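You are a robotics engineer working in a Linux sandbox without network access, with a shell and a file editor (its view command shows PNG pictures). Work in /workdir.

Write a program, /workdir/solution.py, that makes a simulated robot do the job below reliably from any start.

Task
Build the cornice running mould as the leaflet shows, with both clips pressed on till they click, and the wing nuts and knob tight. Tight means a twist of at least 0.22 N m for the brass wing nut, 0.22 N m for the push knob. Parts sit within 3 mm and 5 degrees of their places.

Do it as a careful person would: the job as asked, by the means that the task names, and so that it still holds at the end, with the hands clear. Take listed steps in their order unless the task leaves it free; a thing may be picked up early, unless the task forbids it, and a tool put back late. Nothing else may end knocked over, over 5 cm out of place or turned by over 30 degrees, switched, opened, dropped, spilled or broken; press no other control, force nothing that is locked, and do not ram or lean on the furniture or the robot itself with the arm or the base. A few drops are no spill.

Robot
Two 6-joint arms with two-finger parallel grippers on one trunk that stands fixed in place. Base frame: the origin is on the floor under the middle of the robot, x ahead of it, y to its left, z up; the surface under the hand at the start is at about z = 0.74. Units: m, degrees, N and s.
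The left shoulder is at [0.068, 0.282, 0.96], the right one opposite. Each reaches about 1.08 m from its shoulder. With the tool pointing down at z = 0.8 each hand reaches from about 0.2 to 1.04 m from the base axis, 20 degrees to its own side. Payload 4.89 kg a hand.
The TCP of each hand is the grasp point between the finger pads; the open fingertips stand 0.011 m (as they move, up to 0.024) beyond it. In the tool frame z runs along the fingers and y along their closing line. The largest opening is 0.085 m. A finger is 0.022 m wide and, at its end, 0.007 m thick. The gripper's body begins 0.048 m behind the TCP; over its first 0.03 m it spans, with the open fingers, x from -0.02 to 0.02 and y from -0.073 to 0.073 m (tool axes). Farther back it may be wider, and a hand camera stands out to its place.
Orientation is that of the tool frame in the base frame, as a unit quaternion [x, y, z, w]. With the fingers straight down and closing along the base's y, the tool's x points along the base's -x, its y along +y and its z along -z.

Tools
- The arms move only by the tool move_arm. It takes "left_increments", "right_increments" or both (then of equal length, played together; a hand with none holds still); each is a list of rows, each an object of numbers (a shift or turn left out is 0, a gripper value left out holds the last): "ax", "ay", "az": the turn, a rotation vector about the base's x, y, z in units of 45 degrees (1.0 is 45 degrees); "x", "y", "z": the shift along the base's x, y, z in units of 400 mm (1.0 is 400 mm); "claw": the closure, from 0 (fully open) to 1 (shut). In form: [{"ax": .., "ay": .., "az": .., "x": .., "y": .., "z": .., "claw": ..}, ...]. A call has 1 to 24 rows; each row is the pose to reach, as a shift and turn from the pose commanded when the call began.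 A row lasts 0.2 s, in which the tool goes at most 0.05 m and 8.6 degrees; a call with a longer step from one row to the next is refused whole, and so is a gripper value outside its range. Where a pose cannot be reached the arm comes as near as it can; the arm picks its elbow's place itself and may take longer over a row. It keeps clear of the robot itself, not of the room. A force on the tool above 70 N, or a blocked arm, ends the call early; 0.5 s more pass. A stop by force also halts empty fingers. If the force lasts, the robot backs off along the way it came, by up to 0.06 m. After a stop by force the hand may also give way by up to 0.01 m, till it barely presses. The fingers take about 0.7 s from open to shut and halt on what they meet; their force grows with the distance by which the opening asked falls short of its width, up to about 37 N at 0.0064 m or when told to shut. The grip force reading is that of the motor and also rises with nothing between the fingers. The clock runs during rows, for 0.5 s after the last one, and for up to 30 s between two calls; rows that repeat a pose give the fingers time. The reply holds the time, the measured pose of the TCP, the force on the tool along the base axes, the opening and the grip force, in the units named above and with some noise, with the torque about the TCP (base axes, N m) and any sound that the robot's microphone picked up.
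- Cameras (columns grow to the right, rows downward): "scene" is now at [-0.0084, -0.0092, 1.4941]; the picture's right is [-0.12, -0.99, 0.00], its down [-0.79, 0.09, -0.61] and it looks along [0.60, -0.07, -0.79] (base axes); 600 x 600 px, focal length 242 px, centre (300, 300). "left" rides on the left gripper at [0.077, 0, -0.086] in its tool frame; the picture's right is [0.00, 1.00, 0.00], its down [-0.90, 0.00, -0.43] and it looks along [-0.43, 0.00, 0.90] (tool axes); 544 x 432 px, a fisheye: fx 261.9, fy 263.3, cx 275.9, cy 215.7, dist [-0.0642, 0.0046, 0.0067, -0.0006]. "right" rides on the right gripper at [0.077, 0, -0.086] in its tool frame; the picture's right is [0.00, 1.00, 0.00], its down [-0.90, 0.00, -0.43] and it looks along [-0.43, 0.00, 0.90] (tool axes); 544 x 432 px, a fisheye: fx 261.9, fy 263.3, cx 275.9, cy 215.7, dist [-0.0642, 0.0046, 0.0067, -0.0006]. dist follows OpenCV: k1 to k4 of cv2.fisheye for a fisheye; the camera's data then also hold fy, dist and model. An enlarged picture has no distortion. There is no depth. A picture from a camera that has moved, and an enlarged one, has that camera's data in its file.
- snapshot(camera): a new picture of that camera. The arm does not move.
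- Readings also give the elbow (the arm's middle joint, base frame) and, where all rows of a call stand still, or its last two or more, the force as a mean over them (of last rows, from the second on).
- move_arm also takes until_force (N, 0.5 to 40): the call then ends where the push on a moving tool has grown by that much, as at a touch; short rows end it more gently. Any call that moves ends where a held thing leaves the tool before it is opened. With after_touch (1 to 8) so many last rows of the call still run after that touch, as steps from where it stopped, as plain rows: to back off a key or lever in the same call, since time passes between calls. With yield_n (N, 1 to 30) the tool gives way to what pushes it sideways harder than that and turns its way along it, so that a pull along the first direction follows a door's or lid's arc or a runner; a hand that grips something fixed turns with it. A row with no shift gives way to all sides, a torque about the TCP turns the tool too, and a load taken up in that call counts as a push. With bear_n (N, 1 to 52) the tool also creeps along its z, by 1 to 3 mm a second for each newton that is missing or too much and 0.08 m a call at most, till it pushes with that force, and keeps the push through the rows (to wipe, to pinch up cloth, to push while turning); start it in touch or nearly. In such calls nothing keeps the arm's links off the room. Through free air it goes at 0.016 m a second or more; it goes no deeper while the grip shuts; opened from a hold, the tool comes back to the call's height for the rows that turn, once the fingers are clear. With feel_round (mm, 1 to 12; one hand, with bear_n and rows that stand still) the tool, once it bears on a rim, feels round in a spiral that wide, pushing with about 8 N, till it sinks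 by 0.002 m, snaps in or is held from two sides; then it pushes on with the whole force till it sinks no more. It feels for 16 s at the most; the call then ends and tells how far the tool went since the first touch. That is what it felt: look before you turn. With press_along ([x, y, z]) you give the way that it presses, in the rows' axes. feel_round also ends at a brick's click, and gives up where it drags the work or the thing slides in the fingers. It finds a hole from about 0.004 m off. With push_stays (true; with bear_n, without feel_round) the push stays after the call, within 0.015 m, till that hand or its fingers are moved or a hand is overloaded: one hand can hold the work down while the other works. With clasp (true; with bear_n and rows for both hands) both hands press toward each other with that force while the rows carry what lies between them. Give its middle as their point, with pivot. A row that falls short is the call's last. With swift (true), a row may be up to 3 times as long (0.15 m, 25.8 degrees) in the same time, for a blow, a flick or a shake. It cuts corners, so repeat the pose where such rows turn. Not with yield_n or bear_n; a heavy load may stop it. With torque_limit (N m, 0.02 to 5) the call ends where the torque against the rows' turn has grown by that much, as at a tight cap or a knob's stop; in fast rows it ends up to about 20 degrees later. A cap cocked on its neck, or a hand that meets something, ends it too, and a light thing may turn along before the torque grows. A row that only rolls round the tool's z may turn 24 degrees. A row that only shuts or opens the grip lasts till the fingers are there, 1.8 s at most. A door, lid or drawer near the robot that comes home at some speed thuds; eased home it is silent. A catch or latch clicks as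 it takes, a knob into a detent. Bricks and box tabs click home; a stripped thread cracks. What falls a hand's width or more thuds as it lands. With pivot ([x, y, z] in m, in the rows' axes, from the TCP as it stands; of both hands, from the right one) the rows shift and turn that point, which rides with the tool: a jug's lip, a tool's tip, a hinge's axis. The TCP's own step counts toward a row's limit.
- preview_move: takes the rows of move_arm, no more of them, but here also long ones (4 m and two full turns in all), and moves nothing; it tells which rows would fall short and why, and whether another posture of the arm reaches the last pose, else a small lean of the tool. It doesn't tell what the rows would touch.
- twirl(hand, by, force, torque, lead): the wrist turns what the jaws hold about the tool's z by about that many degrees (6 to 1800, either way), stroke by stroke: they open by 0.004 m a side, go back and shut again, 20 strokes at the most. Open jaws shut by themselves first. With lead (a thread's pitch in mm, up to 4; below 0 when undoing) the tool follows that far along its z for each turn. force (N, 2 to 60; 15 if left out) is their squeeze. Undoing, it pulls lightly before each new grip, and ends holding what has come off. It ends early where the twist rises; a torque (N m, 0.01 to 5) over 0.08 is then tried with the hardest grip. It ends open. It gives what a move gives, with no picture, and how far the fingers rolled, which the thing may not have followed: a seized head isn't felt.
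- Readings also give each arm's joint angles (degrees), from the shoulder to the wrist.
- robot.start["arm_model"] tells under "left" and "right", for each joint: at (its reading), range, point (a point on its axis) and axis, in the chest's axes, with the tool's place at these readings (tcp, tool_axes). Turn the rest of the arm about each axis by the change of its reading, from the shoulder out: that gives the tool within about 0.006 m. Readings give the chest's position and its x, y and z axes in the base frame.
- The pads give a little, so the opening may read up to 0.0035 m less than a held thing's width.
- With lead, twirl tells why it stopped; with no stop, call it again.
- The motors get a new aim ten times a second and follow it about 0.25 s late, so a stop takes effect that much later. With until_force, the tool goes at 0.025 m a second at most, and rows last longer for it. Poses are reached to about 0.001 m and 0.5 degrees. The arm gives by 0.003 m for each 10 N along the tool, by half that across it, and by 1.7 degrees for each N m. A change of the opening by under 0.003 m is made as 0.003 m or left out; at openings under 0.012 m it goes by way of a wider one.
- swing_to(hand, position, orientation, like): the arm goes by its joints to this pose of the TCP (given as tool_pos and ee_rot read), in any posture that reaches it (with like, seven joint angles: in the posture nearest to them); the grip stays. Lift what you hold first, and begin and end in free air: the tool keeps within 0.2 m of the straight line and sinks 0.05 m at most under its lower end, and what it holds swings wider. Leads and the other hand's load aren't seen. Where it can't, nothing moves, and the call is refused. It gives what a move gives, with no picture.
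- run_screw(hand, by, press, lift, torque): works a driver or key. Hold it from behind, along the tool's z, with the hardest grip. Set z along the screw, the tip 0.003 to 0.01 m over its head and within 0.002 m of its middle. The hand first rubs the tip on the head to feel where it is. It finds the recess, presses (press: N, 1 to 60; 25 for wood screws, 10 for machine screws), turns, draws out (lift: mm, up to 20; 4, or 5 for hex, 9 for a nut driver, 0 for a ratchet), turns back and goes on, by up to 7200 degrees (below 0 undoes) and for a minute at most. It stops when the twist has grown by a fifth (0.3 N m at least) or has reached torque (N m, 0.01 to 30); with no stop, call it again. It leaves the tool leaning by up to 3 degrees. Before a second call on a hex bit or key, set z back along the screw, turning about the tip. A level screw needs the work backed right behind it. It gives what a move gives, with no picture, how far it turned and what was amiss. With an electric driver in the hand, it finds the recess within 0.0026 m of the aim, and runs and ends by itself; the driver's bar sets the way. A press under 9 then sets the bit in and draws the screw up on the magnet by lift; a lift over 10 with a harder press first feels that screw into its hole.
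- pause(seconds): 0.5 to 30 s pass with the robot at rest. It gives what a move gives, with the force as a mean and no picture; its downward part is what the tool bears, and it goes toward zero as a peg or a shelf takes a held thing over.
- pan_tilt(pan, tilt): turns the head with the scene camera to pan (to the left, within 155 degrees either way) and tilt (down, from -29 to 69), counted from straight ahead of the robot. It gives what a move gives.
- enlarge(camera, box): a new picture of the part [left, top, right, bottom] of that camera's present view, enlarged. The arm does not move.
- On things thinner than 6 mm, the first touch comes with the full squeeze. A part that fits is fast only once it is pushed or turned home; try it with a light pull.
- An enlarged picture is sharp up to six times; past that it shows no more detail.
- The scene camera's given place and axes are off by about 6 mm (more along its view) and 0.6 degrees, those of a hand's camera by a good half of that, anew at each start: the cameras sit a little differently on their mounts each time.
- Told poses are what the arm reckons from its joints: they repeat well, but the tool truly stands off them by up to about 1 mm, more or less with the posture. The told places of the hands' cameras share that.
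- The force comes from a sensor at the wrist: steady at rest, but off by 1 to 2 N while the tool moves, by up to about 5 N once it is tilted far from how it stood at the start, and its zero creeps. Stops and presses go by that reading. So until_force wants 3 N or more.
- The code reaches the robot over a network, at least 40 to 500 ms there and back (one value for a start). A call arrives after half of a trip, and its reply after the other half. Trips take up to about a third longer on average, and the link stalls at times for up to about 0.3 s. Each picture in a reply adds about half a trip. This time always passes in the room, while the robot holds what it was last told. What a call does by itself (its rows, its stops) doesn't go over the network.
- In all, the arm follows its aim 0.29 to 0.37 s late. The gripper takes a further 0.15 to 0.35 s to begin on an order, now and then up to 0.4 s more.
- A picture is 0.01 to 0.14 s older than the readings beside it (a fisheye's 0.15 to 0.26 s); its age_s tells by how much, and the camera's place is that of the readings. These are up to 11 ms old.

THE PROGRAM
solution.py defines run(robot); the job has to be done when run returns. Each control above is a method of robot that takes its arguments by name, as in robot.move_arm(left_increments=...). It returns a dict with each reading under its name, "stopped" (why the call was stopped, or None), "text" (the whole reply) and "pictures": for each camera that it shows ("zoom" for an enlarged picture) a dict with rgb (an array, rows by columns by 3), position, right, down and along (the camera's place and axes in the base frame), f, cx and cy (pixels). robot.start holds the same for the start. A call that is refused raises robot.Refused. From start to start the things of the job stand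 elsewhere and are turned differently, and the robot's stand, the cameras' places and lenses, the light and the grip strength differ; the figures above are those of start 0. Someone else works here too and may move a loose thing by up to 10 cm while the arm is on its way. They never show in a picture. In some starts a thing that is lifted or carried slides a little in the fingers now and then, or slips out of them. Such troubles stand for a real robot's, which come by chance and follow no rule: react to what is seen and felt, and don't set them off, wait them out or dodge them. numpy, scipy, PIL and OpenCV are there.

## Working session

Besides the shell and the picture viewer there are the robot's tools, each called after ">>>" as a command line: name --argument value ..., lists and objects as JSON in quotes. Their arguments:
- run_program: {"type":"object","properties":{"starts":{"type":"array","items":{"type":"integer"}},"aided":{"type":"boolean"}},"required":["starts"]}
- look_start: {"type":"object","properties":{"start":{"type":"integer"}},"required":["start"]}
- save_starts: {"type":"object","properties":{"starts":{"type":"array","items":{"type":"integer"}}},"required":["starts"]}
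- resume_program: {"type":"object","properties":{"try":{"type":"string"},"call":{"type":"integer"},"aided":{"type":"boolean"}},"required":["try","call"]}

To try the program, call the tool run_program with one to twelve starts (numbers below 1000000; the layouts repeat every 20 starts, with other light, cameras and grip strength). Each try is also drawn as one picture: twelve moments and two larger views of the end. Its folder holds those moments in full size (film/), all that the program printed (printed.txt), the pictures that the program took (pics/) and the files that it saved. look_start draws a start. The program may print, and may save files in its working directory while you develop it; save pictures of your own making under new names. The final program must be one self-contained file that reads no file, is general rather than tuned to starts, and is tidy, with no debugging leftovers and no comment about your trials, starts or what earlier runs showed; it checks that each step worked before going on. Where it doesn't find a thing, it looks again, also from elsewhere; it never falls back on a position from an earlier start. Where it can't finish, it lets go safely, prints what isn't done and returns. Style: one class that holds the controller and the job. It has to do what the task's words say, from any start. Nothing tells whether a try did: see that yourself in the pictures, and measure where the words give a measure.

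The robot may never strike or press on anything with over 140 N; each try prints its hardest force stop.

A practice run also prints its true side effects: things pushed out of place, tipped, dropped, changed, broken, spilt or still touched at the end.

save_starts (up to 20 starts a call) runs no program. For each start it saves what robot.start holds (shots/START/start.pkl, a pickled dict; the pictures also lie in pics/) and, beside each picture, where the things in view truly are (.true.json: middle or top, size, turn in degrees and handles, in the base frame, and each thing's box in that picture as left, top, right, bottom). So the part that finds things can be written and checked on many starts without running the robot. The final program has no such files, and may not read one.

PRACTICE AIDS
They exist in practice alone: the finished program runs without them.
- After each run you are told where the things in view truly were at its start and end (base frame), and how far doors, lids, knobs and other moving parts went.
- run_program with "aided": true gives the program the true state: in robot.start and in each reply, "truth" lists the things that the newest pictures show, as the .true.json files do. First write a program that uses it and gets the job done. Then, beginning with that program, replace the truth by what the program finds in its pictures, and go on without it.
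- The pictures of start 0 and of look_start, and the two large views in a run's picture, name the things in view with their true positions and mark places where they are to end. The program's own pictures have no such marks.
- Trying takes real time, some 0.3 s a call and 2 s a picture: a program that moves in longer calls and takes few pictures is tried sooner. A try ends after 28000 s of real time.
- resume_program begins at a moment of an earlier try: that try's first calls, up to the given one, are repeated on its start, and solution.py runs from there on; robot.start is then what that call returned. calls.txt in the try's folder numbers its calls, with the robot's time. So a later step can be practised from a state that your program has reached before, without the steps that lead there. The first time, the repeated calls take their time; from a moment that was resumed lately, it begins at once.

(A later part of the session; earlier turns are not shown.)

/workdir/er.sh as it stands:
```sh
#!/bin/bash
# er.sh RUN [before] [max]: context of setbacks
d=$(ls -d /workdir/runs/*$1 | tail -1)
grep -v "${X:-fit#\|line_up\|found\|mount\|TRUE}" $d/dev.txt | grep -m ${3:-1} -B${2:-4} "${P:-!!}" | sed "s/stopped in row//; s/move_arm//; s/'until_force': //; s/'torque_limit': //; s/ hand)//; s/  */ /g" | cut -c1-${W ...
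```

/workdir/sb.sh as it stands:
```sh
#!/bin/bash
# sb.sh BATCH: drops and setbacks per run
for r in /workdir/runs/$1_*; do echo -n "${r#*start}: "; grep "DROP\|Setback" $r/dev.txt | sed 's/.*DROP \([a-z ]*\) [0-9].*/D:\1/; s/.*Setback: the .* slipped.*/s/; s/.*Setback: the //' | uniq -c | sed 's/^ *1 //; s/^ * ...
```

>>> run_program --starts '[40,43,45,47,49,52]' --aided true

```text
start 40: the program ran to its end; ended at 2958 s after 1778 calls; force stops 0; side effects: none; picture: runs/021_start40/film.png
truly, at the start (base frame, m): mould slipper middle [0.294, 0.014, 0.8], turned 108.0 degrees; cheek block middle [0.273, -0.335, 0.76], turned 43.0 degrees; cheek block middle [0.621, -0.211, 0.76], turned -87.0 degrees; mould stock middle [0.435, 0.21, 0.811], turned -90.0 degrees; zinc cornice profile middle [0.435, 0.27, 0.794], turned -90.0 degrees; packing piece middle [0.37, 0.33, 0.805], turned -90.0 degrees; red pillar middle [0.469, 0.115, 0.751], turned -89.0 degrees; brace middle [0.528, -0.132, 0.745], turned -91.0 degrees; green pillar middle [0.411, -0.312, 0.777], turned 41.0 degrees; brace middle [0.408, 0.037, 0.745], turned -87.0 degrees; saddle clip middle [0.594, 0.039, 0.751], turned -83.0 degrees; saddle clip middle [0.49, 0.066, 0.751], turned -89.0 degrees; brass wing nut middle [0.52, -0.294, 0.75], turned -23.0 degrees; brass wing nut middle [0.497, -0.378, 0.75], turned -128.0 degrees; push knob middle [0.587, -0.036, 0.763], turned 154.0 degrees; rosette middle [0.385, -0.43, 0.751], turned -84.0 degrees
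truly, at the end (base frame, m): mould slipper middle [0.286, -0.022, 0.8], turned -94.0 degrees; cheek block middle [0.287, 0.0, 0.78], turned 86.0 degrees; cheek block middle [0.284, -0.055, 0.78], turned -94.0 degrees; mould stock middle [0.35, -0.026, 0.799], turned -94.0 degrees; zinc cornice profile middle [0.35, -0.034, 0.782], turned -94.0 degrees; packing piece middle [0.285, -0.035, 0.793], turned -94.0 degrees; red pillar middle [0.293, 0.094, 0.792], turned 168.0 degrees; brace middle [0.347, 0.032, 0.83], turned -49.0 degrees; green pillar middle [0.279, -0.137, 0.797], turned 97.0 degrees; brace middle [0.339, -0.082, 0.84], turned -139.0 degrees; saddle clip middle [0.453, -0.034, 0.822], turned -95.0 degrees; saddle clip middle [0.354, -0.027, 0.822], turned -95.0 degrees; brass wing nut middle [0.293, 0.093, 0.845], turned -15.0 degrees; brass wing nut middle [0.278, -0.136, 0.855], turned -66.0 degrees; push knob middle [0.4, -0.029, 0.868], turned 126.0 degrees; running mould leaflet middle [0.765, 0.042, 0.873], turned -86.0 degrees
The mould is built.
JUDGE ok

start 43: the program ran to its end; ended at 809 s after 387 calls; force stops 0; side effects: none; picture: runs/021_start43/film.png
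truly, at the start (base frame, m): mould slipper middle [0.287, 0.119, 0.8], turned -104.0 degrees; cheek block middle [0.457, 0.197, 0.76], turned -121.0 degrees; cheek block middle [0.474, -0.33, 0.76], turned 71.0 degrees; mould stock middle [0.435, 0.31, 0.811], turned -90.0 degrees; zinc cornice profile middle [0.435, 0.37, 0.794], turned -90.0 degrees; packing piece middle [0.37, 0.43, 0.805], turned -90.0 degrees; red pillar middle [0.553, -0.037, 0.772], turned 169.0 degrees; brace middle [0.46, -0.167, 0.745], turned 79.0 degrees; green pillar middle [0.581, -0.235, 0.777], turned 167.0 degrees; brace middle [0.571, -0.189, 0.745], turned -121.0 degrees; saddle clip middle [0.609, 0.194, 0.751], turned -68.0 degrees; saddle clip middle [0.524, 0.124, 0.751], turned -152.0 degrees; brass wing nut middle [0.314, -0.137, 0.75], turned 91.0 degrees; brass wing nut middle [0.456, 0.093, 0.75], turned 143.0 degrees; push knob middle [0.295, -0.272, 0.763], turned -159.0 degrees; running mould leaflet middle [0.773, 0.087, 0.873], turned -91.0 degrees
truly, at the end (base frame, m): mould slipper middle [0.288, 0.036, 0.8], turned -94.0 degrees; cheek block middle [0.289, 0.057, 0.78], turned -93.0 degrees; cheek block middle [0.285, 0.003, 0.78], turned 87.0 degrees; mould stock middle [0.352, 0.031, 0.799], turned -94.0 degrees; zinc cornice profile middle [0.351, 0.024, 0.782], turned -94.0 degrees; packing piece middle [0.287, 0.022, 0.793], turned -93.0 degrees; red pillar middle [0.553, -0.037, 0.772], turned 169.0 degrees; brace middle [0.46, -0.167, 0.745], turned 79.0 degrees; green pillar middle [0.581, -0.235, 0.777], turned 167.0 degrees; brace middle [0.571, -0.189, 0.745], turned -121.0 degrees; saddle clip middle [0.609, 0.194, 0.751], turned -68.0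 degrees; saddle clip middle [0.355, 0.078, 0.75], turned 91.0 degrees; brass wing nut middle [0.52, -0.139, 0.75], turned 61.0 degrees; brass wing nut middle [0.559, 0.057, 0.75], turned 150.0 degrees; push knob middle [0.295, -0.272, 0.763], turned -159.0 degrees; running mould leaflet middle [0.773, 0.087, 0.873], turned -91.0 degrees
Not done: inner clip, outer clip, red pillar, green pillar, red side's brace, green side's brace, red side's wing nut, green side's wing nut, knob
JUDGE inner clip [-48.3  -5.1 -71.8] y5 t90; outer clip [ -48.3 -104.1  -71.8] y5 t90

start 45: the program ran to its end; ended at 2093 s after 1014 calls; force stops 1, the hardest at 70 N; side effects: none; picture: runs/021_start45/film.png
truly, at the start (base frame, m): mould slipper middle [0.363, 0.078, 0.8], turned -84.0 degrees; cheek block middle [0.363, -0.289, 0.76], turned -110.0 degrees; cheek block middle [0.496, -0.024, 0.76], turned -90.0 degrees; mould stock middle [0.435, 0.26, 0.811], turned -90.0 degrees; zinc cornice profile middle [0.435, 0.32, 0.794], turned -90.0 degrees; packing piece middle [0.37, 0.38, 0.805], turned -90.0 degrees; red pillar middle [0.286, -0.104, 0.772], turned 172.0 degrees; brace middle [0.556, 0.15, 0.745], turned -141.0 degrees; green pillar middle [0.621, 0.112, 0.777], turned 176.0 degrees; brace middle [0.577, -0.263, 0.745], turned -89.0 degrees; saddle clip middle [0.455, 0.025, 0.751], turned -131.0 degrees; saddle clip middle [0.234, 0.12, 0.751], turned 38.0 degrees; brass wing nut middle [0.27, -0.341, 0.75], turned 143.0 degrees; brass wing nut middle [0.483, -0.255, 0.75], turned -26.0 degrees; push knob middle [0.256, -0.009, 0.763], turned -87.0 degrees; running mould leaflet middle [0.764, 0.024, 0.873], turned -93.0 degrees
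truly, at the end (base frame, m): mould slipper middle [0.355, -0.044, 0.8], turned -120.0 degrees; cheek block middle [0.338, -0.073, 0.78], turned -120.0 degrees; cheek block middle [0.366, -0.025, 0.78], turned -120.0 degrees; mould stock middle [0.411, -0.077, 0.799], turned -120.0 degrees; zinc cornice profile middle [0.407, -0.084, 0.782], turned -120.0 degrees; packing piece middle [0.348, -0.056, 0.793], turned -121.0 degrees; red pillar middle [0.413, 0.055, 0.792], turned -173.0 degrees; brace middle [0.433, -0.024, 0.83], turned -75.0 degrees; green pillar middle [0.297, -0.144, 0.797], turned 142.0 degrees; brace middle [0.415, -0.153, 0.793], turned -164.0 degrees; saddle clip middle [0.499, -0.13, 0.822], turned -120.0 degrees; saddle clip middle [0.413, -0.08, 0.822], turned 61.0 degrees; brass wing nut middle [0.27, -0.341, 0.75], turned 143.0 degrees; brass wing nut middle [0.483, -0.255, 0.75], turned -26.0 degrees; push knob middle [0.25, 0.029, 0.763], turned -120.0 degrees; running mould leaflet middle [0.764, 0.024, 0.873], turned -93.0 degrees
Not done: green side's brace, red side's wing nut, green side's wing nut, knob
JUDGE green side's brace [  6.9  49.  -47. ] y1 t31; red side's wing nut [233.7 216.4 -95. ] y0 t0

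start 47: the program ran to its end; ended at 2203 s after 1338 calls; force stops 0; side effects: none; picture: runs/021_start47/film.png
truly, at the start (base frame, m): mould slipper middle [0.355, 0.06, 0.8], turned -90.0 degrees; cheek block middle [0.261, -0.071, 0.76], turned 115.0 degrees; cheek block middle [0.265, 0.123, 0.76], turned 23.0 degrees; mould stock middle [0.435, 0.26, 0.811], turned -90.0 degrees; zinc cornice profile middle [0.435, 0.32, 0.794], turned -90.0 degrees; packing piece middle [0.37, 0.38, 0.805], turned -90.0 degrees; red pillar middle [0.534, 0.166, 0.751], turned -4.0 degrees; brace middle [0.532, 0.111, 0.745], turned -2.0 degrees; green pillar middle [0.503, -0.211, 0.777], turned -156.0 degrees; brace middle [0.647, -0.221, 0.745], turned 9.0 degrees; saddle clip middle [0.605, 0.156, 0.751], turned -38.0 degrees; saddle clip middle [0.485, 0.203, 0.751], turned 125.0 degrees; brass wing nut middle [0.575, -0.119, 0.75], turned -76.0 degrees; brass wing nut middle [0.236, -0.304, 0.75], turned -176.0 degrees; push knob middle [0.448, -0.072, 0.763], turned -107.0 degrees; running mould leaflet middle [0.753, 0.102, 0.873], turned -93.0 degrees
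truly, at the end (base frame, m): mould slipper middle [0.311, -0.075, 0.8], turned -90.0 degrees; cheek block middle [0.31, -0.108, 0.78], turned 90.0 degrees; cheek block middle [0.31, -0.053, 0.78], turned -90.0 degrees; mould stock middle [0.375, -0.075, 0.799], turned -90.0 degrees; zinc cornice profile middle [0.375, -0.082, 0.782], turned -90.0 degrees; packing piece middle [0.311, -0.088, 0.793], turned -90.0 degrees; red pillar middle [0.534, 0.166, 0.751], turned -4.0 degrees; brace middle [0.532, 0.111, 0.745], turned -2.0 degrees; green pillar middle [0.503, -0.211, 0.777], turned -156.0 degrees; brace middle [0.647, -0.221, 0.745], turned 9.0 degrees; saddle clip middle [0.605, 0.156, 0.751], turned -38.0 degrees; saddle clip middle [0.46, 0.182, 0.751], turned -90.0 degrees; brass wing nut middle [0.575, -0.119, 0.75], turned -76.0 degrees; brass wing nut middle [0.236, -0.304, 0.75], turned -176.0 degrees; push knob middle [0.519, -0.003, 0.763], turned -71.0 degrees; running mould leaflet middle [0.753, 0.102, 0.873], turned -93.0 degrees
Not done: inner clip, outer clip, red pillar, green pillar, red side's brace, green side's brace, red side's wing nut, green side's wing nut, knob
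JUDGE inner clip [-258.7   80.   -70.8] y0 t90; outer clip [-258.7  -19.   -70.8] y0 t90

start 49: the program ran to its end; ended at 427 s after 204 calls; force stops 0; side effects: none; picture: runs/021_start49/film.png
truly, at the start (base frame, m): mould slipper middle [0.44, 0.224, 0.8], turned -14.0 degrees; cheek block middle [0.238, 0.148, 0.76], turned 151.0 degrees; cheek block middle [0.355, 0.076, 0.76], turned 49.0 degrees; mould stock middle [0.435, 0.36, 0.811], turned -90.0 degrees; zinc cornice profile middle [0.435, 0.42, 0.794], turned -90.0 degrees; packing piece middle [0.37, 0.48, 0.805], turned -90.0 degrees; red pillar middle [0.557, -0.097, 0.782], turned -78.0 degrees; brace middle [0.491, 0.001, 0.745], turned -87.0 degrees; green pillar middle [0.236, -0.075, 0.777], turned -179.0 degrees; brace middle [0.556, -0.054, 0.745], turned -85.0 degrees; saddle clip middle [0.285, 0.062, 0.751], turned 130.0 degrees; saddle clip middle [0.284, 0.328, 0.751], turned -102.0 degrees; brass wing nut middle [0.458, -0.289, 0.75], turned 162.0 degrees; brass wing nut middle [0.524, -0.249, 0.75], turned -87.0 degrees; push knob middle [0.487, -0.169, 0.763], turned -10.0 degrees; running mould leaflet middle [0.734, 0.187, 0.873], turned -99.0 degrees
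truly, at the end (base frame, m): mould slipper middle [0.44, 0.224, 0.8], turned -14.0 degrees; cheek block middle [0.238, 0.148, 0.76], turned 151.0 degrees; cheek block middle [0.355, 0.076, 0.76], turned 49.0 degrees; mould stock middle [0.435, 0.36, 0.811], turned -90.0 degrees; zinc cornice profile middle [0.435, 0.42, 0.794], turned -90.0 degrees; packing piece middle [0.37, 0.48, 0.805], turned -90.0 degrees; red pillar middle [0.557, -0.097, 0.782], turned -78.0 degrees; brace middle [0.491, 0.001, 0.745], turned -86.0 degrees; green pillar middle [0.236, -0.075, 0.777], turned -179.0 degrees; brace middle [0.556, -0.054, 0.745], turned -85.0 degrees; saddle clip middle [0.285, 0.062, 0.751], turned 130.0 degrees; saddle clip middle [0.284, 0.328, 0.751], turned -102.0 degrees; brass wing nut middle [0.458, -0.289, 0.75], turned 162.0 degrees; brass wing nut middle [0.524, -0.249, 0.75], turned -87.0 degrees; push knob middle [0.487, -0.169, 0.763], turned -10.0 degrees; running mould leaflet middle [0.734, 0.187, 0.873], turned -99.0 degrees
Not done: red side's cheek block, green side's cheek block, stock, zinc profile, packing piece, inner clip, outer clip, red pillar, green pillar, red side's brace, green side's brace, red side's wing nut, green side's wing nut, knob
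JUDGE red side's cheek block [ -25.3 -164.2  -20. ] y63 t0; green side's cheek block [ -79.4 -164.2  -20. ] y63 t0

start 52: the program ran to its end; ended at 756 s after 343 calls; force stops 0; side effects: none; picture: runs/021_start52/film.png
truly, at the start (base frame, m): mould slipper middle [0.318, 0.017, 0.8], turned 69.0 degrees; cheek block middle [0.317, -0.194, 0.76], turned -62.0 degrees; cheek block middle [0.547, 0.025, 0.76], turned -34.0 degrees; mould stock middle [0.435, 0.21, 0.811], turned -90.0 degrees; zinc cornice profile middle [0.435, 0.27, 0.794], turned -90.0 degrees; packing piece middle [0.37, 0.33, 0.805], turned -90.0 degrees; red pillar middle [0.606, -0.268, 0.772], turned 125.0 degrees; brace middle [0.478, -0.296, 0.745], turned 80.0 degrees; green pillar middle [0.514, -0.151, 0.777], turned -139.0 degrees; brace middle [0.58, -0.131, 0.745], turned -104.0 degrees; saddle clip middle [0.476, 0.087, 0.751], turned 50.0 degrees; saddle clip middle [0.476, -0.074, 0.751], turned 127.0 degrees; brass wing nut middle [0.236, -0.185, 0.75], turned -134.0 degrees; brass wing nut middle [0.315, -0.299, 0.75], turned -160.0 degrees; push knob middle [0.619, -0.337, 0.763], turned 78.0 degrees; carton leaflet middle [0.769, -0.625, 0.873], turned -90.0 degrees
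truly, at the end (base frame, m): mould slipper middle [0.281, 0.013, 0.8], turned -86.0 degrees; cheek block middle [0.279, 0.035, 0.78], turned -86.0 degrees; cheek block middle [0.283, -0.02, 0.78], turned -86.0 degrees; mould stock middle [0.346, 0.016, 0.799], turned -87.0 degrees; zinc cornice profile middle [0.346, 0.009, 0.782], turned -87.0 degrees; packing piece middle [0.282, -0.001, 0.793], turned -86.0 degrees; red pillar middle [0.606, -0.268, 0.772], turned 125.0 degrees; brace middle [0.478, -0.296, 0.745], turned 80.0 degrees; green pillar middle [0.514, -0.151, 0.777], turned -139.0 degrees; brace middle [0.58, -0.131, 0.745], turned -104.0 degrees; saddle clip middle [0.39, 0.043, 0.75], turned -25.0 degrees; saddle clip middle [0.476, -0.074, 0.751], turned 127.0 degrees; brass wing nut middle [0.236, -0.185, 0.75], turned -134.0 degrees; brass wing nut middle [0.315, -0.299, 0.75], turned -160.0 degrees; push knob middle [0.619, -0.337, 0.763], turned 78.0 degrees; running mould leaflet middle [0.756, -0.001, 0.873], turned -92.0 degrees
Not done: inner clip, outer clip, red pillar, green pillar, red side's brace, green side's brace, red side's wing nut, green side's wing nut, knob
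JUDGE inner clip [-24.   41.8 -71.8] y61 t90; outer clip [-24.  -57.2 -71.8] y61 t90
```

```bash
cd /workdir && ./sb.sh 021; export X='fit#\|line_up\|found\|mount\|TRU' W=130; f() { sed 's/^\[[0-9]* [0-9]*s\]//'; }; for r in 49 43 52; do echo == $r; P="could not be" ./er.sh 021_start$r 7 1 | f | uniq; done; echo == 47; grep "clip" runs/021_start47/dev.txt | grep -v "fit#\|found\|None" | head -12 | cut -c1-140| f; echo == 45; grep -A14 "DROP brace" runs/021_start45/dev.txt | grep -v "fit#\|TRUTH" | cut -c1-150 | f | tail -5; grep "70 N\|above" runs/021_start45/dev.txt | cut -c1-200
```

```text
40: D:brace|s|mould is not where it was.|D:clip|s|D:clip|s|4 clip could not be picked up.|s|D:wing nut|s|D:wing nut|s|fingers met something on the way to the wing nut.|wing nut could not be moved.|D:knob|s
43: D:wing nut|s|D:slipper|s|D:wing nut|s|D:clip|s|7 clip could not be moved.
45: D:red pillar|s|D:clip|s|D:cheek block|s|D:brace|s|D:brace|s|3 brace could not be moved.|D:knob|4 brace could not be moved.
47: D:knob|s|D:clip|s|5 clip could not be picked up.|s|clip could not be picked up.
49: 8 arm did not get through.
52: mould is not where it was.|D:clip|s|7 clip could not be moved.
== 49
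== 43
 STEP inner clip
 examine clip (344.5,78.1,10.2 y-38.4 l88.8) -> (355.3,67.6,10.4 y164.6 l90.0)
 search clip (355.3,67.6,10.4 y164.6 l90.0)
 plan clip (355.3,67.6,10.4 y164.6 l90.0) -> None
 !! set_aside the clip could not be moved (355.6,78.2,170.4 y-4.2 l0.2) 
== 52
 STEP inner clip
 examine clip (380.1,47.5,10.5 y77.6 l90.3) -> (399.9,38.8,10.8 y-31.5 l90.0)
 search clip (399.9,38.8,10.8 y-31.5 l90.0)
 plan clip (399.9,38.8,10.8 y-31.5 l90.0) -> None
 !! set_aside the clip could not be moved (389.8,43.6,170.5 y-4.0 l0.2) 
== 47
 STEP inner clip
  plan clip (484.1,202.7,0.0 y35.2 l0.0) -> left c10.1 w20.8 o43 (484.1,202.7,26.3 y-54.8 l0.0) (379.1,-76.0,97.3 y0.1 l0.0)
  take clip False o42.3
  plan clip (484.4,203.1,0.0 y124.8 l0.0) -> left c7.4 w22 o31 (481.6,207.0,28.9 y-55.2 l15.0) (455.2,182.0,28.9 y0.0 l15.0)
  take clip True o22.0
 DROP clip 10 11 (460.0,182.1,24.9 y-0.2 l0.1)
 !! put_down the clip slipped out of the fingers o0.0
 Setback: the clip slipped out of the fingers.
 STEP inner clip
  examine clip (492.7,200.4,10.7 y-77.7 l89.7) -> (492.9,201.3,10.8 y101.7 l90.0)
  search clip (492.9,201.3,10.8 y101.7 l90.0)
  plan clip (492.9,201.3,10.8 y101.7 l90.0) -> left c7.2 w20.8 o30 (477.4,198.1,28.7 y11.7 l15.0) (455.0,182.0,28.7 y-0.0 l15.0)
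== 45
--
 DROP brace 10 14 (428.3,-143.7,138.9 y-147.6 l0.2)
 !! enter the brace slipped out of the fingers o0.0
 Setback: the brace slipped out of the fingers.
 STEP green side's brace
[800 1673s]   move_arm {} (254.1,7.4,69.8 y-56.7 l0.1) F[-0.9, 1.7, 9.8] M[0.08, 0.06, 0.05] o22.1 stopped in row 1 (left hand): the force on the tool passed its limit at 70 N (the readings are from a
[801 1676s]   move_arm {} (249.9,28.1,68.0 y-74.8 l0.2) F[0.9, -0.6, 0.5] M[0.09, 0.11, 0.03] o27.5  {'stops so far': '1, the hardest at 70 N'}
[803 1678s]   move_arm {} (250.2,28.1,68.9 y-74.8 l0.2) F[0.9, -0.5, 0.1] M[0.08, 0.12, 0.02] o27.5  {'stops so far': '1, the hardest at 70 N'}
[804 1679s]   move_arm {'until_force': 4} (249.5,27.6,67.1 y-74.8 l0.2) F[0.3, -0.5, 0.9] M[0.06, 0.04, 0.03] o28.0 stopped in row 3 (left hand): touch {'stops so far': '1, the hardest at 70 N'}
[805 1681s]   move_arm {} (249.5,27.6,67.4 y-74.8 l0.2) F[0.5, -0.4, 0.8] M[0.07, 0.05, 0.03] o59.5  {'stops so far': '1, the hardest at 70 N'}
[808 1685s]   move_arm {} (250.1,27.4,86.7 y-74.8 l0.1) F[0.4, -0.2, 0.2] M[0.05, 0.08, 0.01] o59.5  {'stops so far': '1, the hardest at 70 N'}
[809 1688s]   move_arm {} (250.4,27.9,155.6 y-40.1 l0.2) F[0.9, -0.2, 0.0] M[0.06, 0.14, 0.04] o59.5  {'stops so far': '1, the hardest at 70 N'}
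[812 1691s]   move_arm {} (249.4,27.8,100.8 y-75.0 l0.1) F[0.9, -0.3, 0.9] M[0.06, 0.14, 0.06] o59.5  {'stops so far': '1, the hardest at 70 N'}
[817 1696s]   move_arm {} (251.6,20.7,156.0 y-35.2 l0.3) F[0.8, -0.2, 0.0] M[0.06, 0.11, 0.03] o59.5  {'stops so far': '1, the hardest at 70 N'}
[820 1700s]   move_arm {} (251.7,20.4,101.2 y-70.0 l0.1) F[0.6, 0.0, 0.6] M[0.02, 0.09, 0.05] o59.5  {'stops so far': '1, the hardest at 70 N'}
[823 1702s]   move_arm {} (251.7,20.4,101.3 y-70.6 l0.1) F[0.5, 0.0, 0.8] M[0.02, 0.08, 0.07] o59.5  {'stops so far': '1, the hardest at 70 N'}
[824 1706s]   move_arm {'until_force': 5} (251.5,20.2,46.1 y-70.6 l0.1) F[0.4, -0.3, 0.8] M[0.05, 0.06, 0.05] o59.5  {'stops so far': '1, the hardest at 70 N'}
[825 1708s]   move_arm {} (251.5,20.2,46.2 y-70.6 l0.1) F[0.5, -0.3, 0.6] M[0.06, 0.07, 0.04] o37.6  {'stops so far': '1, the hardest at 70 N'}
[826 1710s]   move_arm {'until_force': 20} (251.7,20.2,60.3 y-70.6 l0.1) F[0.6, -0.3, -0.3] M[0.03, 0.12, 0.04] o37.6  {'stops so far': '1, the hardest at 70 N'}
[827 1712s]   move_arm {} (249.6,28.4,71.3 y-74.9 l0.1) F[0.4, -1.0, 0.5] M[0.15, 0.05, 0.05] o37.6  {'stops so far': '1, the hardest at 70 N'}
[829 1714s]   move_arm {} (250.7,28.2,71.0 y-74.9 l0.1) F[0.5, -0.9, 0.3] M[0.14, 0.08, 0.05] o37.6  {'stops so far': '1, the hardest at 70 N'}
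[830 1716s]   move_arm {'until_force': 4} (250.0,28.1,52.4 y-74.9 l0.1) F[1.0, -0.3, 0.2] M[0.01, 0.14, 0.06] o37.6  {'stops so far': '1, the hardest at 70 N'}
[831 1718s]   move_arm {'until_force': 4} (249.7,28.2,45.9 y-74.9 l0.1) F[0.8, -0.5, 1.1] M[0.07, 0.15, 0.07] o37.6 stopped in row 7 (left hand): touch {'stops so far': '1, the hardest at 70 N'}
[832 1720s]   move_arm {} (249.7,28.2,45.9 y-74.9 l0.1) F[0.8, -0.3, 0.8] M[0.04, 0.13, 0.08] o59.5  {'stops so far': '1, the hardest at 70 N'}
[835 1724s]   move_arm {} (249.9,28.4,86.0 y-74.9 l0.1) F[0.6, -0.1, 0.1] M[0.0, 0.1, 0.05] o59.5  {'stops so far': '1, the hardest at 70 N'}
[836 1727s]   move_arm {} (250.1,28.2,156.4 y-40.0 l0.1) F[0.9, -0.3, 0.3] M[0.05, 0.15, 0.01] o59.5  {'stops so far': '1, the hardest at 70 N'}
[839 1730s]   move_arm {} (250.2,27.5,100.7 y-75.0 l0.1) F[0.5, -0.2, 0.7] M[0.01, 0.08, 0.05] o59.5  {'stops so far': '1, the hardest at 70 N'}
[842 1732s]   move_arm {} (250.0,27.6,100.9 y-74.5 l0.1) F[0.3, 0.0, 0.7] M[-0.01, 0.06, 0.05] o59.5  {'stops so far': '1, the hardest at 70 N'}
[843 1736s]   move_arm {'until_force': 5} (250.1,28.3,46.1 y-74.5 l0.1) F[0.5, -0.8, 0.5] M[0.13, 0.06, 0.04] o59.5  {'stops so far': '1, the hardest at 70 N'}
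[844 1739s]   move_arm {} (250.2,27.8,46.2 y-74.5 l0.1) F[0.8, -0.4, 0.7] M[0.09, 0.11, 0.04] o37.6  {'stops so far': '1, the hardest at 70 N'}
[845 1741s]   move_arm {'until_force': 20} (250.0,28.2,60.1 y-74.5 l0.1) F[0.3, -0.6, 0.2] M[0.08, 0.06, 0.03] o37.6  {'stops so far': '1, the hardest at 70 N'}
[846 1742s]   move_arm {} (250.0,27.8,70.9 y-75.0 l0.1) F[0.8, -0.6, -0.5] M[0.09, 0.13, 0.05] o37.6  {'stops so far': '1, the hardest at 70 N'}
[848 1744s]   move_arm {} (250.0,27.9,70.8 y-75.0 l0.1) F[0.6, -0.6, -0.2] M[0.09, 0.09, 0.04] o37.6  {'stops so far': '1, the hardest at 70 N'}
[849 1746s]   move_arm {'until_force': 4} (250.2,27.7,52.2 y-75.0 l0.1) F[1.1, -0.2, 0.8] M[0.04, 0.15, 0.04] o37.6  {'stops so far': '1, the hardest at 70 N'}
[850 1749s]   move_arm {'until_force': 4} (250.1,27.7,45.6 y-75.0 l0.1) F[0.6, 0.2, 1.1] M[0.0, 0.12, 0.06] o37.6 stopped in row 8 (left hand): touch {'stops so far': '1, the hardest at 70 N'}
[851 1751s]   move_arm {} (250.1,27.7,45.6 y-75.0 l0.1) F[0.7, -0.2, 0.7] M[0.04, 0.09, 0.06] o59.5  {'stops so far': '1, the hardest at 70 N'}
[854 1755s]   move_arm {} (249.8,28.1,86.3 y-75.0 l0.1) F[0.6, -0.6, 0.1] M[0.08, 0.09, 0.04] o59.5  {'stops so far': '1, the hardest at 70 N'}
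[855 1758s]   move_arm {} (249.8,28.1,156.0 y-40.2 l0.2) F[1.2, -0.5, 0.3] M[0.09, 0.18, 0.04] o59.5  {'stops so far': '1, the hardest at 70 N'}
[858 1761s]   move_arm {} (249.8,28.1,100.8 y-75.0 l0.2) F[1.0, -0.3, 0.6] M[0.04, 0.15, 0.06] o59.5  {'stops so far': '1, the hardest at 70 N'}
[861 1763s]   move_arm {} (249.8,28.1,100.8 y-74.9 l0.2) F[1.2, -0.2, 0.6] M[0.03, 0.16, 0.07] o59.5  {'stops so far': '1, the hardest at 70 N'}
[862 1767s]   move_arm {'until_force': 5} (250.2,27.3,45.8 y-74.9 l0.4) F[0.7, -0.6, 1.7] M[0.09, 0.11, 0.06] o59.5  {'stops so far': '1, the hardest at 70 N'}
[863 1769s]   move_arm {} (250.2,27.3,45.7 y-74.9 l0.4) F[0.9, -0.2, 1.3] M[0.03, 0.13, 0.06] o37.6  {'stops so far': '1, the hardest at 70 N'}
[864 1771s]   move_arm {'until_force': 20} (250.0,27.6,59.3 y-74.9 l0.4) F[0.5, -0.3, -0.3] M[0.03, 0.07, 0.03] o37.6  {'stops so far': '1, the hardest at 70 N'}
[865 1772s]   move_arm {} (250.0,27.2,70.8 y-75.5 l0.0) F[0.7, -0.6, -0.3] M[0.09, 0.12, 0.04] o37.6  {'stops so far': '1, the hardest at 70 N'}
[867 1774s]   move_arm {} (250.3,28.2,70.7 y-74.9 l0.0) F[1.1, -0.5, 0.0] M[0.07, 0.17, 0.05] o37.6  {'stops so far': '1, the hardest at 70 N'}
[868 1776s]   move_arm {'until_force': 4} (250.1,27.2,52.4 y-74.9 l0.0) F[0.4, -0.4, 0.5] M[0.07, 0.08, 0.05] o37.6  {'stops so far': '1, the hardest at 70 N'}
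[869 1779s]   move_arm {'until_force': 4} (249.9,27.5,45.6 y-74.9 l0.0) F[1.0, -0.2, 1.0] M[0.02, 0.14, 0.05] o37.6 stopped in row 7 (left hand): touch {'stops so far': '1, the hardest at 70 N'}
[870 1780s]   move_arm {} (249.9,27.4,45.6 y-74.9 l0.0) F[0.7, -0.1, 0.6] M[0.01, 0.1, 0.05] o59.5  {'stops so far': '1, the hardest at 70 N'}
[873 1785s]   move_arm {} (249.9,27.6,85.9 y-74.9 l0.0) F[0.5, -0.3, 0.0] M[0.04, 0.09, 0.05] o59.5  {'stops so far': '1, the hardest at 70 N'}
[874 1787s]   move_arm {} (250.4,27.8,156.3 y-40.5 l0.3) F[1.1, -0.2, 0.1] M[0.04, 0.16, 0.03] o59.5  {'stops so far': '1, the hardest at 70 N'}
[877 1790s]   move_arm {} (250.3,28.4,100.8 y-75.0 l0.0) F[1.0, -0.2, 0.7] M[0.02, 0.15, 0.07] o59.5  {'stops so far': '1, the hardest at 70 N'}
[880 1793s]   move_arm {} (250.2,28.4,100.7 y-75.0 l0.0) F[0.9, -0.1, 0.7] M[0.02, 0.14, 0.06] o59.5  {'stops so far': '1, the hardest at 70 N'}
[881 1797s]   move_arm {'until_force': 5} (249.6,27.5,45.9 y-75.0 l0.0) F[0.4, -0.4, 0.5] M[0.07, 0.06, 0.05] o59.5  {'stops so far': '1, the hardest at 70 N'}
[882 1799s]   move_arm {} (249.7,27.5,46.1 y-75.0 l0.0) F[0.2, -0.6, 0.7] M[0.1, 0.02, 0.05] o37.6  {'stops so far': '1, the hardest at 70 N'}
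[883 1801s]   move_arm {'until_force': 20} (249.8,27.6,59.8 y-75.0 l0.0) F[0.8, -0.2, -0.1] M[0.04, 0.11, 0.03] o37.6  {'stops so far': '1, the hardest at 70 N'}
[884 1802s]   move_arm {} (249.5,27.6,70.9 y-75.0 l0.0) F[0.9, -0.4, -0.4] M[0.07, 0.14, 0.04] o37.6  {'stops so far': '1, the hardest at 70 N'}
[886 1804s]   move_arm {} (250.5,27.8,70.9 y-75.0 l0.0) F[0.5, -0.1, -0.2] M[0.02, 0.06, 0.05] o37.6  {'stops so far': '1, the hardest at 70 N'}
[887 1806s]   move_arm {'until_force': 4} (250.5,27.6,52.1 y-75.0 l0.2) F[1.0, 0.1, 0.7] M[-0.04, 0.15, 0.03] o37.6  {'stops so far': '1, the hardest at 70 N'}
[888 1809s]   move_arm {'until_force': 4} (250.7,27.5,45.9 y-75.0 l0.0) F[0.6, -0.3, 1.7] M[0.03, 0.06, 0.06] o37.6 stopped in row 8 (left hand): touch {'stops so far': '1, the hardest at 70 N'}
[889 1811s]   move_arm {} (250.7,27.5,45.9 y-75.0 l0.0) F[0.6, 0.1, 1.5] M[0.0, 0.08, 0.06] o59.5  {'stops so far': '1, the hardest at 70 N'}
[892 1815s]   move_arm {} (250.3,27.8,85.8 y-75.0 l0.2) F[0.8, 0.0, 0.6] M[0.0, 0.12, 0.04] o59.5  {'stops so far': '1, the hardest at 70 N'}
[893 1818s]   move_arm {} (250.1,27.6,156.0 y-40.1 l0.3) F[0.7, 0.1, 0.1] M[-0.01, 0.08, 0.0] o59.5  {'stops so far': '1, the hardest at 70 N'}
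[896 1821s]   move_arm {} (250.1,28.0,100.9 y-75.0 l0.3) F[0.9, 0.0, 0.7] M[0.0, 0.16, 0.06] o59.5  {'stops so far': '1, the hardest at 70 N'}
[899 1823s]   move_arm {} (250.0,28.0,100.9 y-75.3 l0.1) F[0.6, -0.3, 1.1] M[0.02, 0.09, 0.07] o59.5  {'stops so far': '1, the hardest at 70 N'}
[900 1827s]   move_arm {'until_force': 5} (250.2,27.9,45.9 y-75.3 l0.1) F[0.9, 0.0, 0.8] M[-0.02, 0.13, 0.04] o59.5  {'stops so far': '1, the hardest at 70 N'}
[901 1830s]   move_arm {} (250.2,27.9,46.0 y-75.3 l0.1) F[0.5, 0.0, 1.1] M[-0.01, 0.07, 0.04] o37.6  {'stops so far': '1, the hardest at 70 N'}
[902 1831s]   move_arm {'until_force': 20} (250.1,27.8,59.8 y-75.3 l0.1) F[0.5, -0.8, -0.2] M[0.13, 0.09, 0.03] o37.6  {'stops so far': '1, the hardest at 70 N'}
[903 1833s]   move_arm {} (250.1,28.1,70.9 y-74.8 l0.2) F[1.0, -0.1, -0.4] M[0.04, 0.14, 0.02] o37.6  {'stops so far': '1, the hardest at 70 N'}
[905 1835s]   move_arm {} (250.1,28.1,70.9 y-74.8 l0.2) F[0.9, -0.2, -0.4] M[0.05, 0.13, 0.02] o37.6  {'stops so far': '1, the hardest at 70 N'}
[906 1837s]   move_arm {'until_force': 4} (250.0,27.4,52.3 y-74.8 l0.1) F[1.0, -0.4, 0.3] M[0.07, 0.12, 0.05] o37.6  {'stops so far': '1, the hardest at 70 N'}
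[907 1839s]   move_arm {'until_force': 4} (249.9,27.7,46.0 y-74.8 l0.2) F[1.1, -0.3, 0.6] M[0.03, 0.17, 0.02] o37.6 stopped in row 8 (left hand): touch {'stops so far': '1, the hardest at 70 N'}
[908 1841s]   move_arm {} (249.9,27.7,46.0 y-75.3 l0.2) F[1.3, 0.0, 0.6] M[0.02, 0.21, 0.03] o59.5  {'stops so far': '1, the hardest at 70 N'}
[909 1842s]   move_arm {} (249.9,27.7,46.0 y-75.3 l0.2) F[1.4, -0.1, 0.7] M[0.02, 0.22, 0.04] o69.6  {'stops so far': '1, the hardest at 70 N'}
[910 1844s]   move_arm {} (249.6,27.9,116.3 y-75.3 l0.1) F[1.0, -0.3, 0.4] M[0.04, 0.15, 0.02] o69.6  {'stops so far': '1, the hardest at 70 N'}
[911 1846s]   move_arm {} (249.6,27.7,128.0 y-75.3 l0.1) F[0.7, -0.5, -0.2] M[0.08, 0.13, 0.03] o69.6  {'stops so far': '1, the hardest at 70 N'}
[912 1848s]   move_arm {} (220.2,-70.6,209.3 y-72.0 l0.1) F[0.6, 0.3, 1.1] M[-0.04, 0.09, 0.05] o85.1  {'stops so far': '1, the hardest at 70 N'}
[914 1856s]   move_arm {} (639.9,450.0,410.0 y-0.2 l0.2) F[1.3, -0.3, 0.2] M[0.03, 0.17, 0.04] o85.1  {'stops so far': '1, the hardest at 70 N'}
[915 1860s]   move_arm {} (284.7,-192.4,170.5 y0.3 l0.2) F[0.0, 0.0, 0.0] M[-0.02, 0.0, 0.02] o85.1  {'stops so far': '1, the hardest at 70 N'}
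[918 1865s]   move_arm {} (284.5,-192.3,170.3 y90.2 l0.3) F[0.0, 0.1, 0.5] M[-0.03, 0.0, 0.03] o85.1  {'stops so far': '1, the hardest at 70 N'}
[921 1876s]   move_arm {} (260.4,-170.1,170.1 y6.2 l0.1) F[0.2, -0.2, 0.3] M[0.03, 0.02, 0.02] o85.1  {'stops so far': '1, the hardest at 70 N'}
[924 1881s]   move_arm {} (260.5,-169.9,170.2 y96.3 l0.2) F[0.1, -0.1, -0.1] M[0.01, 0.02, 0.02] o85.1  {'stops so far': '1, the hardest at 70 N'}
[927 1891s]   move_arm {} (228.5,-147.7,169.8 y13.6 l0.4) F[0.4, -0.5, -0.2] M[0.06, 0.05, 0.02] o85.1  {'stops so far': '1, the hardest at 70 N'}
[930 1896s]   move_arm {} (228.4,-147.7,169.7 y103.2 l0.1) F[0.7, 0.1, -0.1] M[-0.02, 0.09, 0.02] o85.1  {'stops so far': '1, the hardest at 70 N'}
[933 1907s]   move_arm {} (228.4,-147.7,169.7 y103.2 l0.1) F[0.8, 0.1, 0.2] M[-0.02, 0.11, 0.02] o85.1  {'stops so far': '1, the hardest at 70 N'}
[934 1909s]   move_arm {} (228.1,-147.8,240.0 y103.2 l0.1) F[0.1, 0.2, -0.2] M[-0.05, 0.01, 0.01] o85.1  {'stops so far': '1, the hardest at 70 N'}
[935 1912s]   move_arm {} (227.8,-147.7,210.3 y58.3 l0.3) F[0.1, -0.2, 0.5] M[0.02, 0.02, 0.03] o85.1  {'stops so far': '1, the hardest at 70 N'}
[937 1918s]   move_arm {} (301.5,-209.4,170.1 y-4.1 l0.3) F[-0.1, -0.2, 0.1] M[0.01, -0.01, 0.03] o85.1  {'stops so far': '1, the hardest at 70 N'}
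[940 1923s]   move_arm {} (301.1,-209.3,170.0 y86.1 l0.1) F[-0.3, 0.4, -0.1] M[-0.07, -0.05, 0.02] o85.1  {'stops so far': '1, the hardest at 70 N'}
[943 1934s]   move_arm {} (560.5,-170.0,389.9 y0.1 l0.3) F[0.2, 0.0, -0.3] M[-0.04, 0.03, 0.02] o85.1  {'stops so far': '1, the hardest at 70 N'}
[944 1937s]   move_arm {} (559.8,169.9,390.4 y-0.2 l0.2) F[0.7, -0.2, 0.8] M[0.05, 0.12, 0.05] o85.1  {'stops so far': '1, the hardest at 70 N'}
[949 1948s]   move_arm {} (640.4,450.2,410.0 y0.3 l0.2) F[0.9, -0.3, 1.0] M[0.04, 0.1, 0.03] o85.1  {'stops so far': '1, the hardest at 70 N'}
[950 1952s]   move_arm {} (366.0,-328.6,210.1 y16.7 l0.2) F[-0.3, 0.1, 0.3] M[-0.02, -0.05, 0.02] o85.1  {'stops so far': '1, the hardest at 70 N'}
[952 1957s]   move_arm {} (329.6,-110.2,210.5 y48.9 l0.3) F[-0.5, 0.1, 0.2] M[-0.02, -0.08, 0.02] o85.1  {'stops so far': '1, the hardest at 70 N'}
[954 1963s]   move_arm {} (520.0,-109.8,209.4 y34.1 l0.1) F[0.0, 0.3, 0.0] M[-0.07, 0.0, 0.02] o85.1  {'stops so far': '1, the hardest at 70 N'}
[956 1969s]   move_arm {} (540.4,-360.0,210.2 y7.2 l0.3) F[-0.2, -0.2, 0.1] M[0.01, -0.02, 0.01] o85.1  {'stops so far': '1, the hardest at 70 N'}
[958 1975s]   move_arm {} (640.3,-450.3,410.2 y0.1 l0.2) F[0.1, 0.1, 0.2] M[-0.03, 0.02, 0.0] o85.1  {'stops so far': '1, the hardest at 70 N'}
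[959 1978s]   move_arm {} (366.9,328.1,210.1 y-16.8 l0.2) F[0.2, -0.6, 1.3] M[0.08, 0.0, 0.03] o85.1  {'stops so far': '1, the hardest at 70 N'}
[961 1983s]   move_arm {} (461.9,419.6,170.0 y-44.9 l0.3) F[0.4, -0.3, 0.6] M[0.04, 0.05, 0.03] o85.1  {'stops so far': '1, the hardest at 70 N'}
[964 1988s]   move_arm {} (461.9,419.5,170.1 y45.0 l0.3) F[0.7, -0.3, 0.6] M[0.0, 0.1, 0.05] o85.1  {'stops so far': '1, the hardest at 70 N'}
[967 1997s]   move_arm {} (329.5,110.0,210.3 y-49.0 l0.1) F[0.6, 0.0, 0.6] M[0.02, 0.08, 0.01] o85.1  {'stops so far': '1, the hardest at 70 N'}
[969 2003s]   move_arm {} (220.2,-44.8,169.6 y-116.0 l0.0) F[0.8, -0.3, 1.0] M[0.03, 0.13, 0.05] o85.1  {'stops so far': '1, the hardest at 70 N'}
[972 2007s]   move_arm {} (220.3,-44.7,169.6 y-25.8 l0.2) F[0.6, -0.1, 0.6] M[0.0, 0.07, 0.04] o85.1  {'stops so far': '1, the hardest at 70 N'}
[975 2018s]   move_arm {} (220.3,-44.7,169.6 y-25.8 l0.2) F[0.5, 0.0, 0.7] M[-0.01, 0.06, 0.05] o85.1  {'stops so far': '1, the hardest at 70 N'}
[976 2020s]   move_arm {} (220.4,-44.9,240.2 y-25.8 l0.2) F[0.4, 0.1, -0.1] M[-0.03, 0.06, 0.02] o85.1  {'stops so far': '1, the hardest at 70 N'}
[977 2023s]   move_arm {} (219.9,-73.4,210.0 y-72.2 l0.2) F[1.0, 0.4, 0.6] M[-0.07, 0.13, 0.04] o85.1  {'stops so far': '1, the hardest at 70 N'}
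[979 2031s]   move_arm {} (639.6,450.0,409.8 y-0.1 l0.3) F[0.6, -0.4, 0.7] M[0.04, 0.08, 0.04] o85.1  {'stops so far': '1, the hardest at 70 N'}
[980 2035s]   move_arm {} (282.3,-189.9,169.7 y1.0 l0.0) F[0.4, 0.1, 0.2] M[-0.02, 0.06, 0.02] o85.1  {'stops so far': '1, the hardest at 70 N'}
[983 2040s]   move_arm {} (282.4,-189.8,169.7 y90.6 l0.2) F[-0.5, -0.3, 0.6] M[0.02, -0.07, 0.04] o85.1  {'stops so far': '1, the hardest at 70 N'}
[986 2051s]   move_arm {} (262.5,-171.8,169.7 y5.8 l0.2) F[-0.2, -0.1, -0.3] M[0.0, -0.05, 0.01] o85.1  {'stops so far': '1, the hardest at 70 N'}
[989 2056s]   move_arm {} (262.3,-171.8,170.2 y95.7 l0.2) F[-0.1, 0.2, 0.1] M[-0.03, -0.01, 0.01] o85.1  {'stops so far': '1, the hardest at 70 N'}
[992 2067s]   move_arm {} (229.7,-149.3,170.1 y12.9 l0.3) F[0.0, 0.1, 0.2] M[-0.04, 0.0, 0.02] o85.1  {'stops so far': '1, the hardest at 70 N'}
[995 2072s]   move_arm {} (229.7,-149.1,170.0 y102.8 l0.2) F[-0.2, 0.2, 0.4] M[-0.05, -0.03, 0.02] o85.1  {'stops so far': '1, the hardest at 70 N'}
[998 2083s]   move_arm {} (229.7,-149.1,170.0 y102.8 l0.2) F[-0.3, 0.1, 0.5] M[-0.03, -0.04, 0.01] o85.1  {'stops so far': '1, the hardest at 70 N'}
[999 2085s]   move_arm {} (229.8,-149.4,240.3 y102.8 l0.0) F[-0.1, -0.1, -0.3] M[0.0, -0.01, 0.0] o85.1  {'stops so far': '1, the hardest at 70 N'}
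[1000 2089s]   move_arm {} (559.6,-169.5,389.6 y0.2 l0.3) F[-0.3, 0.1, 0.6] M[-0.04, -0.03, 0.01] o85.1  {'stops so far': '1, the hardest at 70 N'}
[1001 2092s]   move_arm {} (560.2,169.8,390.4 y-0.1 l0.0) F[1.1, -0.1, 0.5] M[0.01, 0.15, 0.04] o85.1  {'stops so far': '1, the hardest at 70 N'}
```

```bash
cd /workdir; ls; ls src dev; wc -l src/*; ls -d tries/* 2>/dev/null | tail -12; cat er.sh; cat sb.sh; cat dl.sh
```

```text
build.py
dev
dl.sh
ed.py
er.sh
pics
runs
sb.sh
shots
solution.py
src
start0
tmp
tools.py
dev:
base0.py
c0.py
collect.py
debug.py
drops.py
lib.py
sf.py
t1.py
t10.py
t11.py
t12.py
t13.py
t2.py
t3.py
t4.py
t5.py
t6.py
t7.py
t8.py
t9.py

src:
a_geometry.py
b_parts.py
c_vision.py
d_finding.py
e_room.py
f_motion.py
g_looking.py
h_handling.py
i_job.py
  162 src/a_geometry.py
  222 src/b_parts.py
  212 src/c_vision.py
  178 src/d_finding.py
  134 src/e_room.py
  162 src/f_motion.py
  224 src/g_looking.py
  252 src/h_handling.py
  306 src/i_job.py
 1852 total
#!/bin/bash
# er.sh RUN [before] [max]: context of setbacks
d=$(ls -d /workdir/runs/*$1 | tail -1)
grep -v "${X:-fit#\|line_up\|found\|mount\|TRUE}" $d/dev.txt | grep -m ${3:-1} -B${2:-4} "${P:-!!}" | sed "s/stopped in row//; s/move_arm//; s/'until_force': //; s/'torque_limit': //; s/ hand)//; s/  */ /g" | cut -c1-${W:-190}
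#!/bin/bash
# sb.sh BATCH: drops and setbacks per run
for r in /workdir/runs/$1_*; do echo -n "${r#*start}: "; grep "DROP\|Setback" $r/dev.txt | sed 's/.*DROP \([a-z ]*\) [0-9].*/D:\1/; s/.*Setback: the .* slipped.*/s/; s/.*Setback: the //' | uniq -c | sed 's/^ *1 //; s/^ *//' | paste -s -d'|'; done
#!/bin/bash
# dl.sh RUN [FROM] [TO]: short dev log
d=$(ls -d /workdir/runs/*$1 | tail -1)
sed -n "/${2:-.}/,/${3:-END}/p" $d/dev.txt | grep -v "${X:-fit#}" | sed 's/stopped in row//; s/move_arm//; s/until_force//; s/ hand)//' | cut -c1-${W:-170}
```

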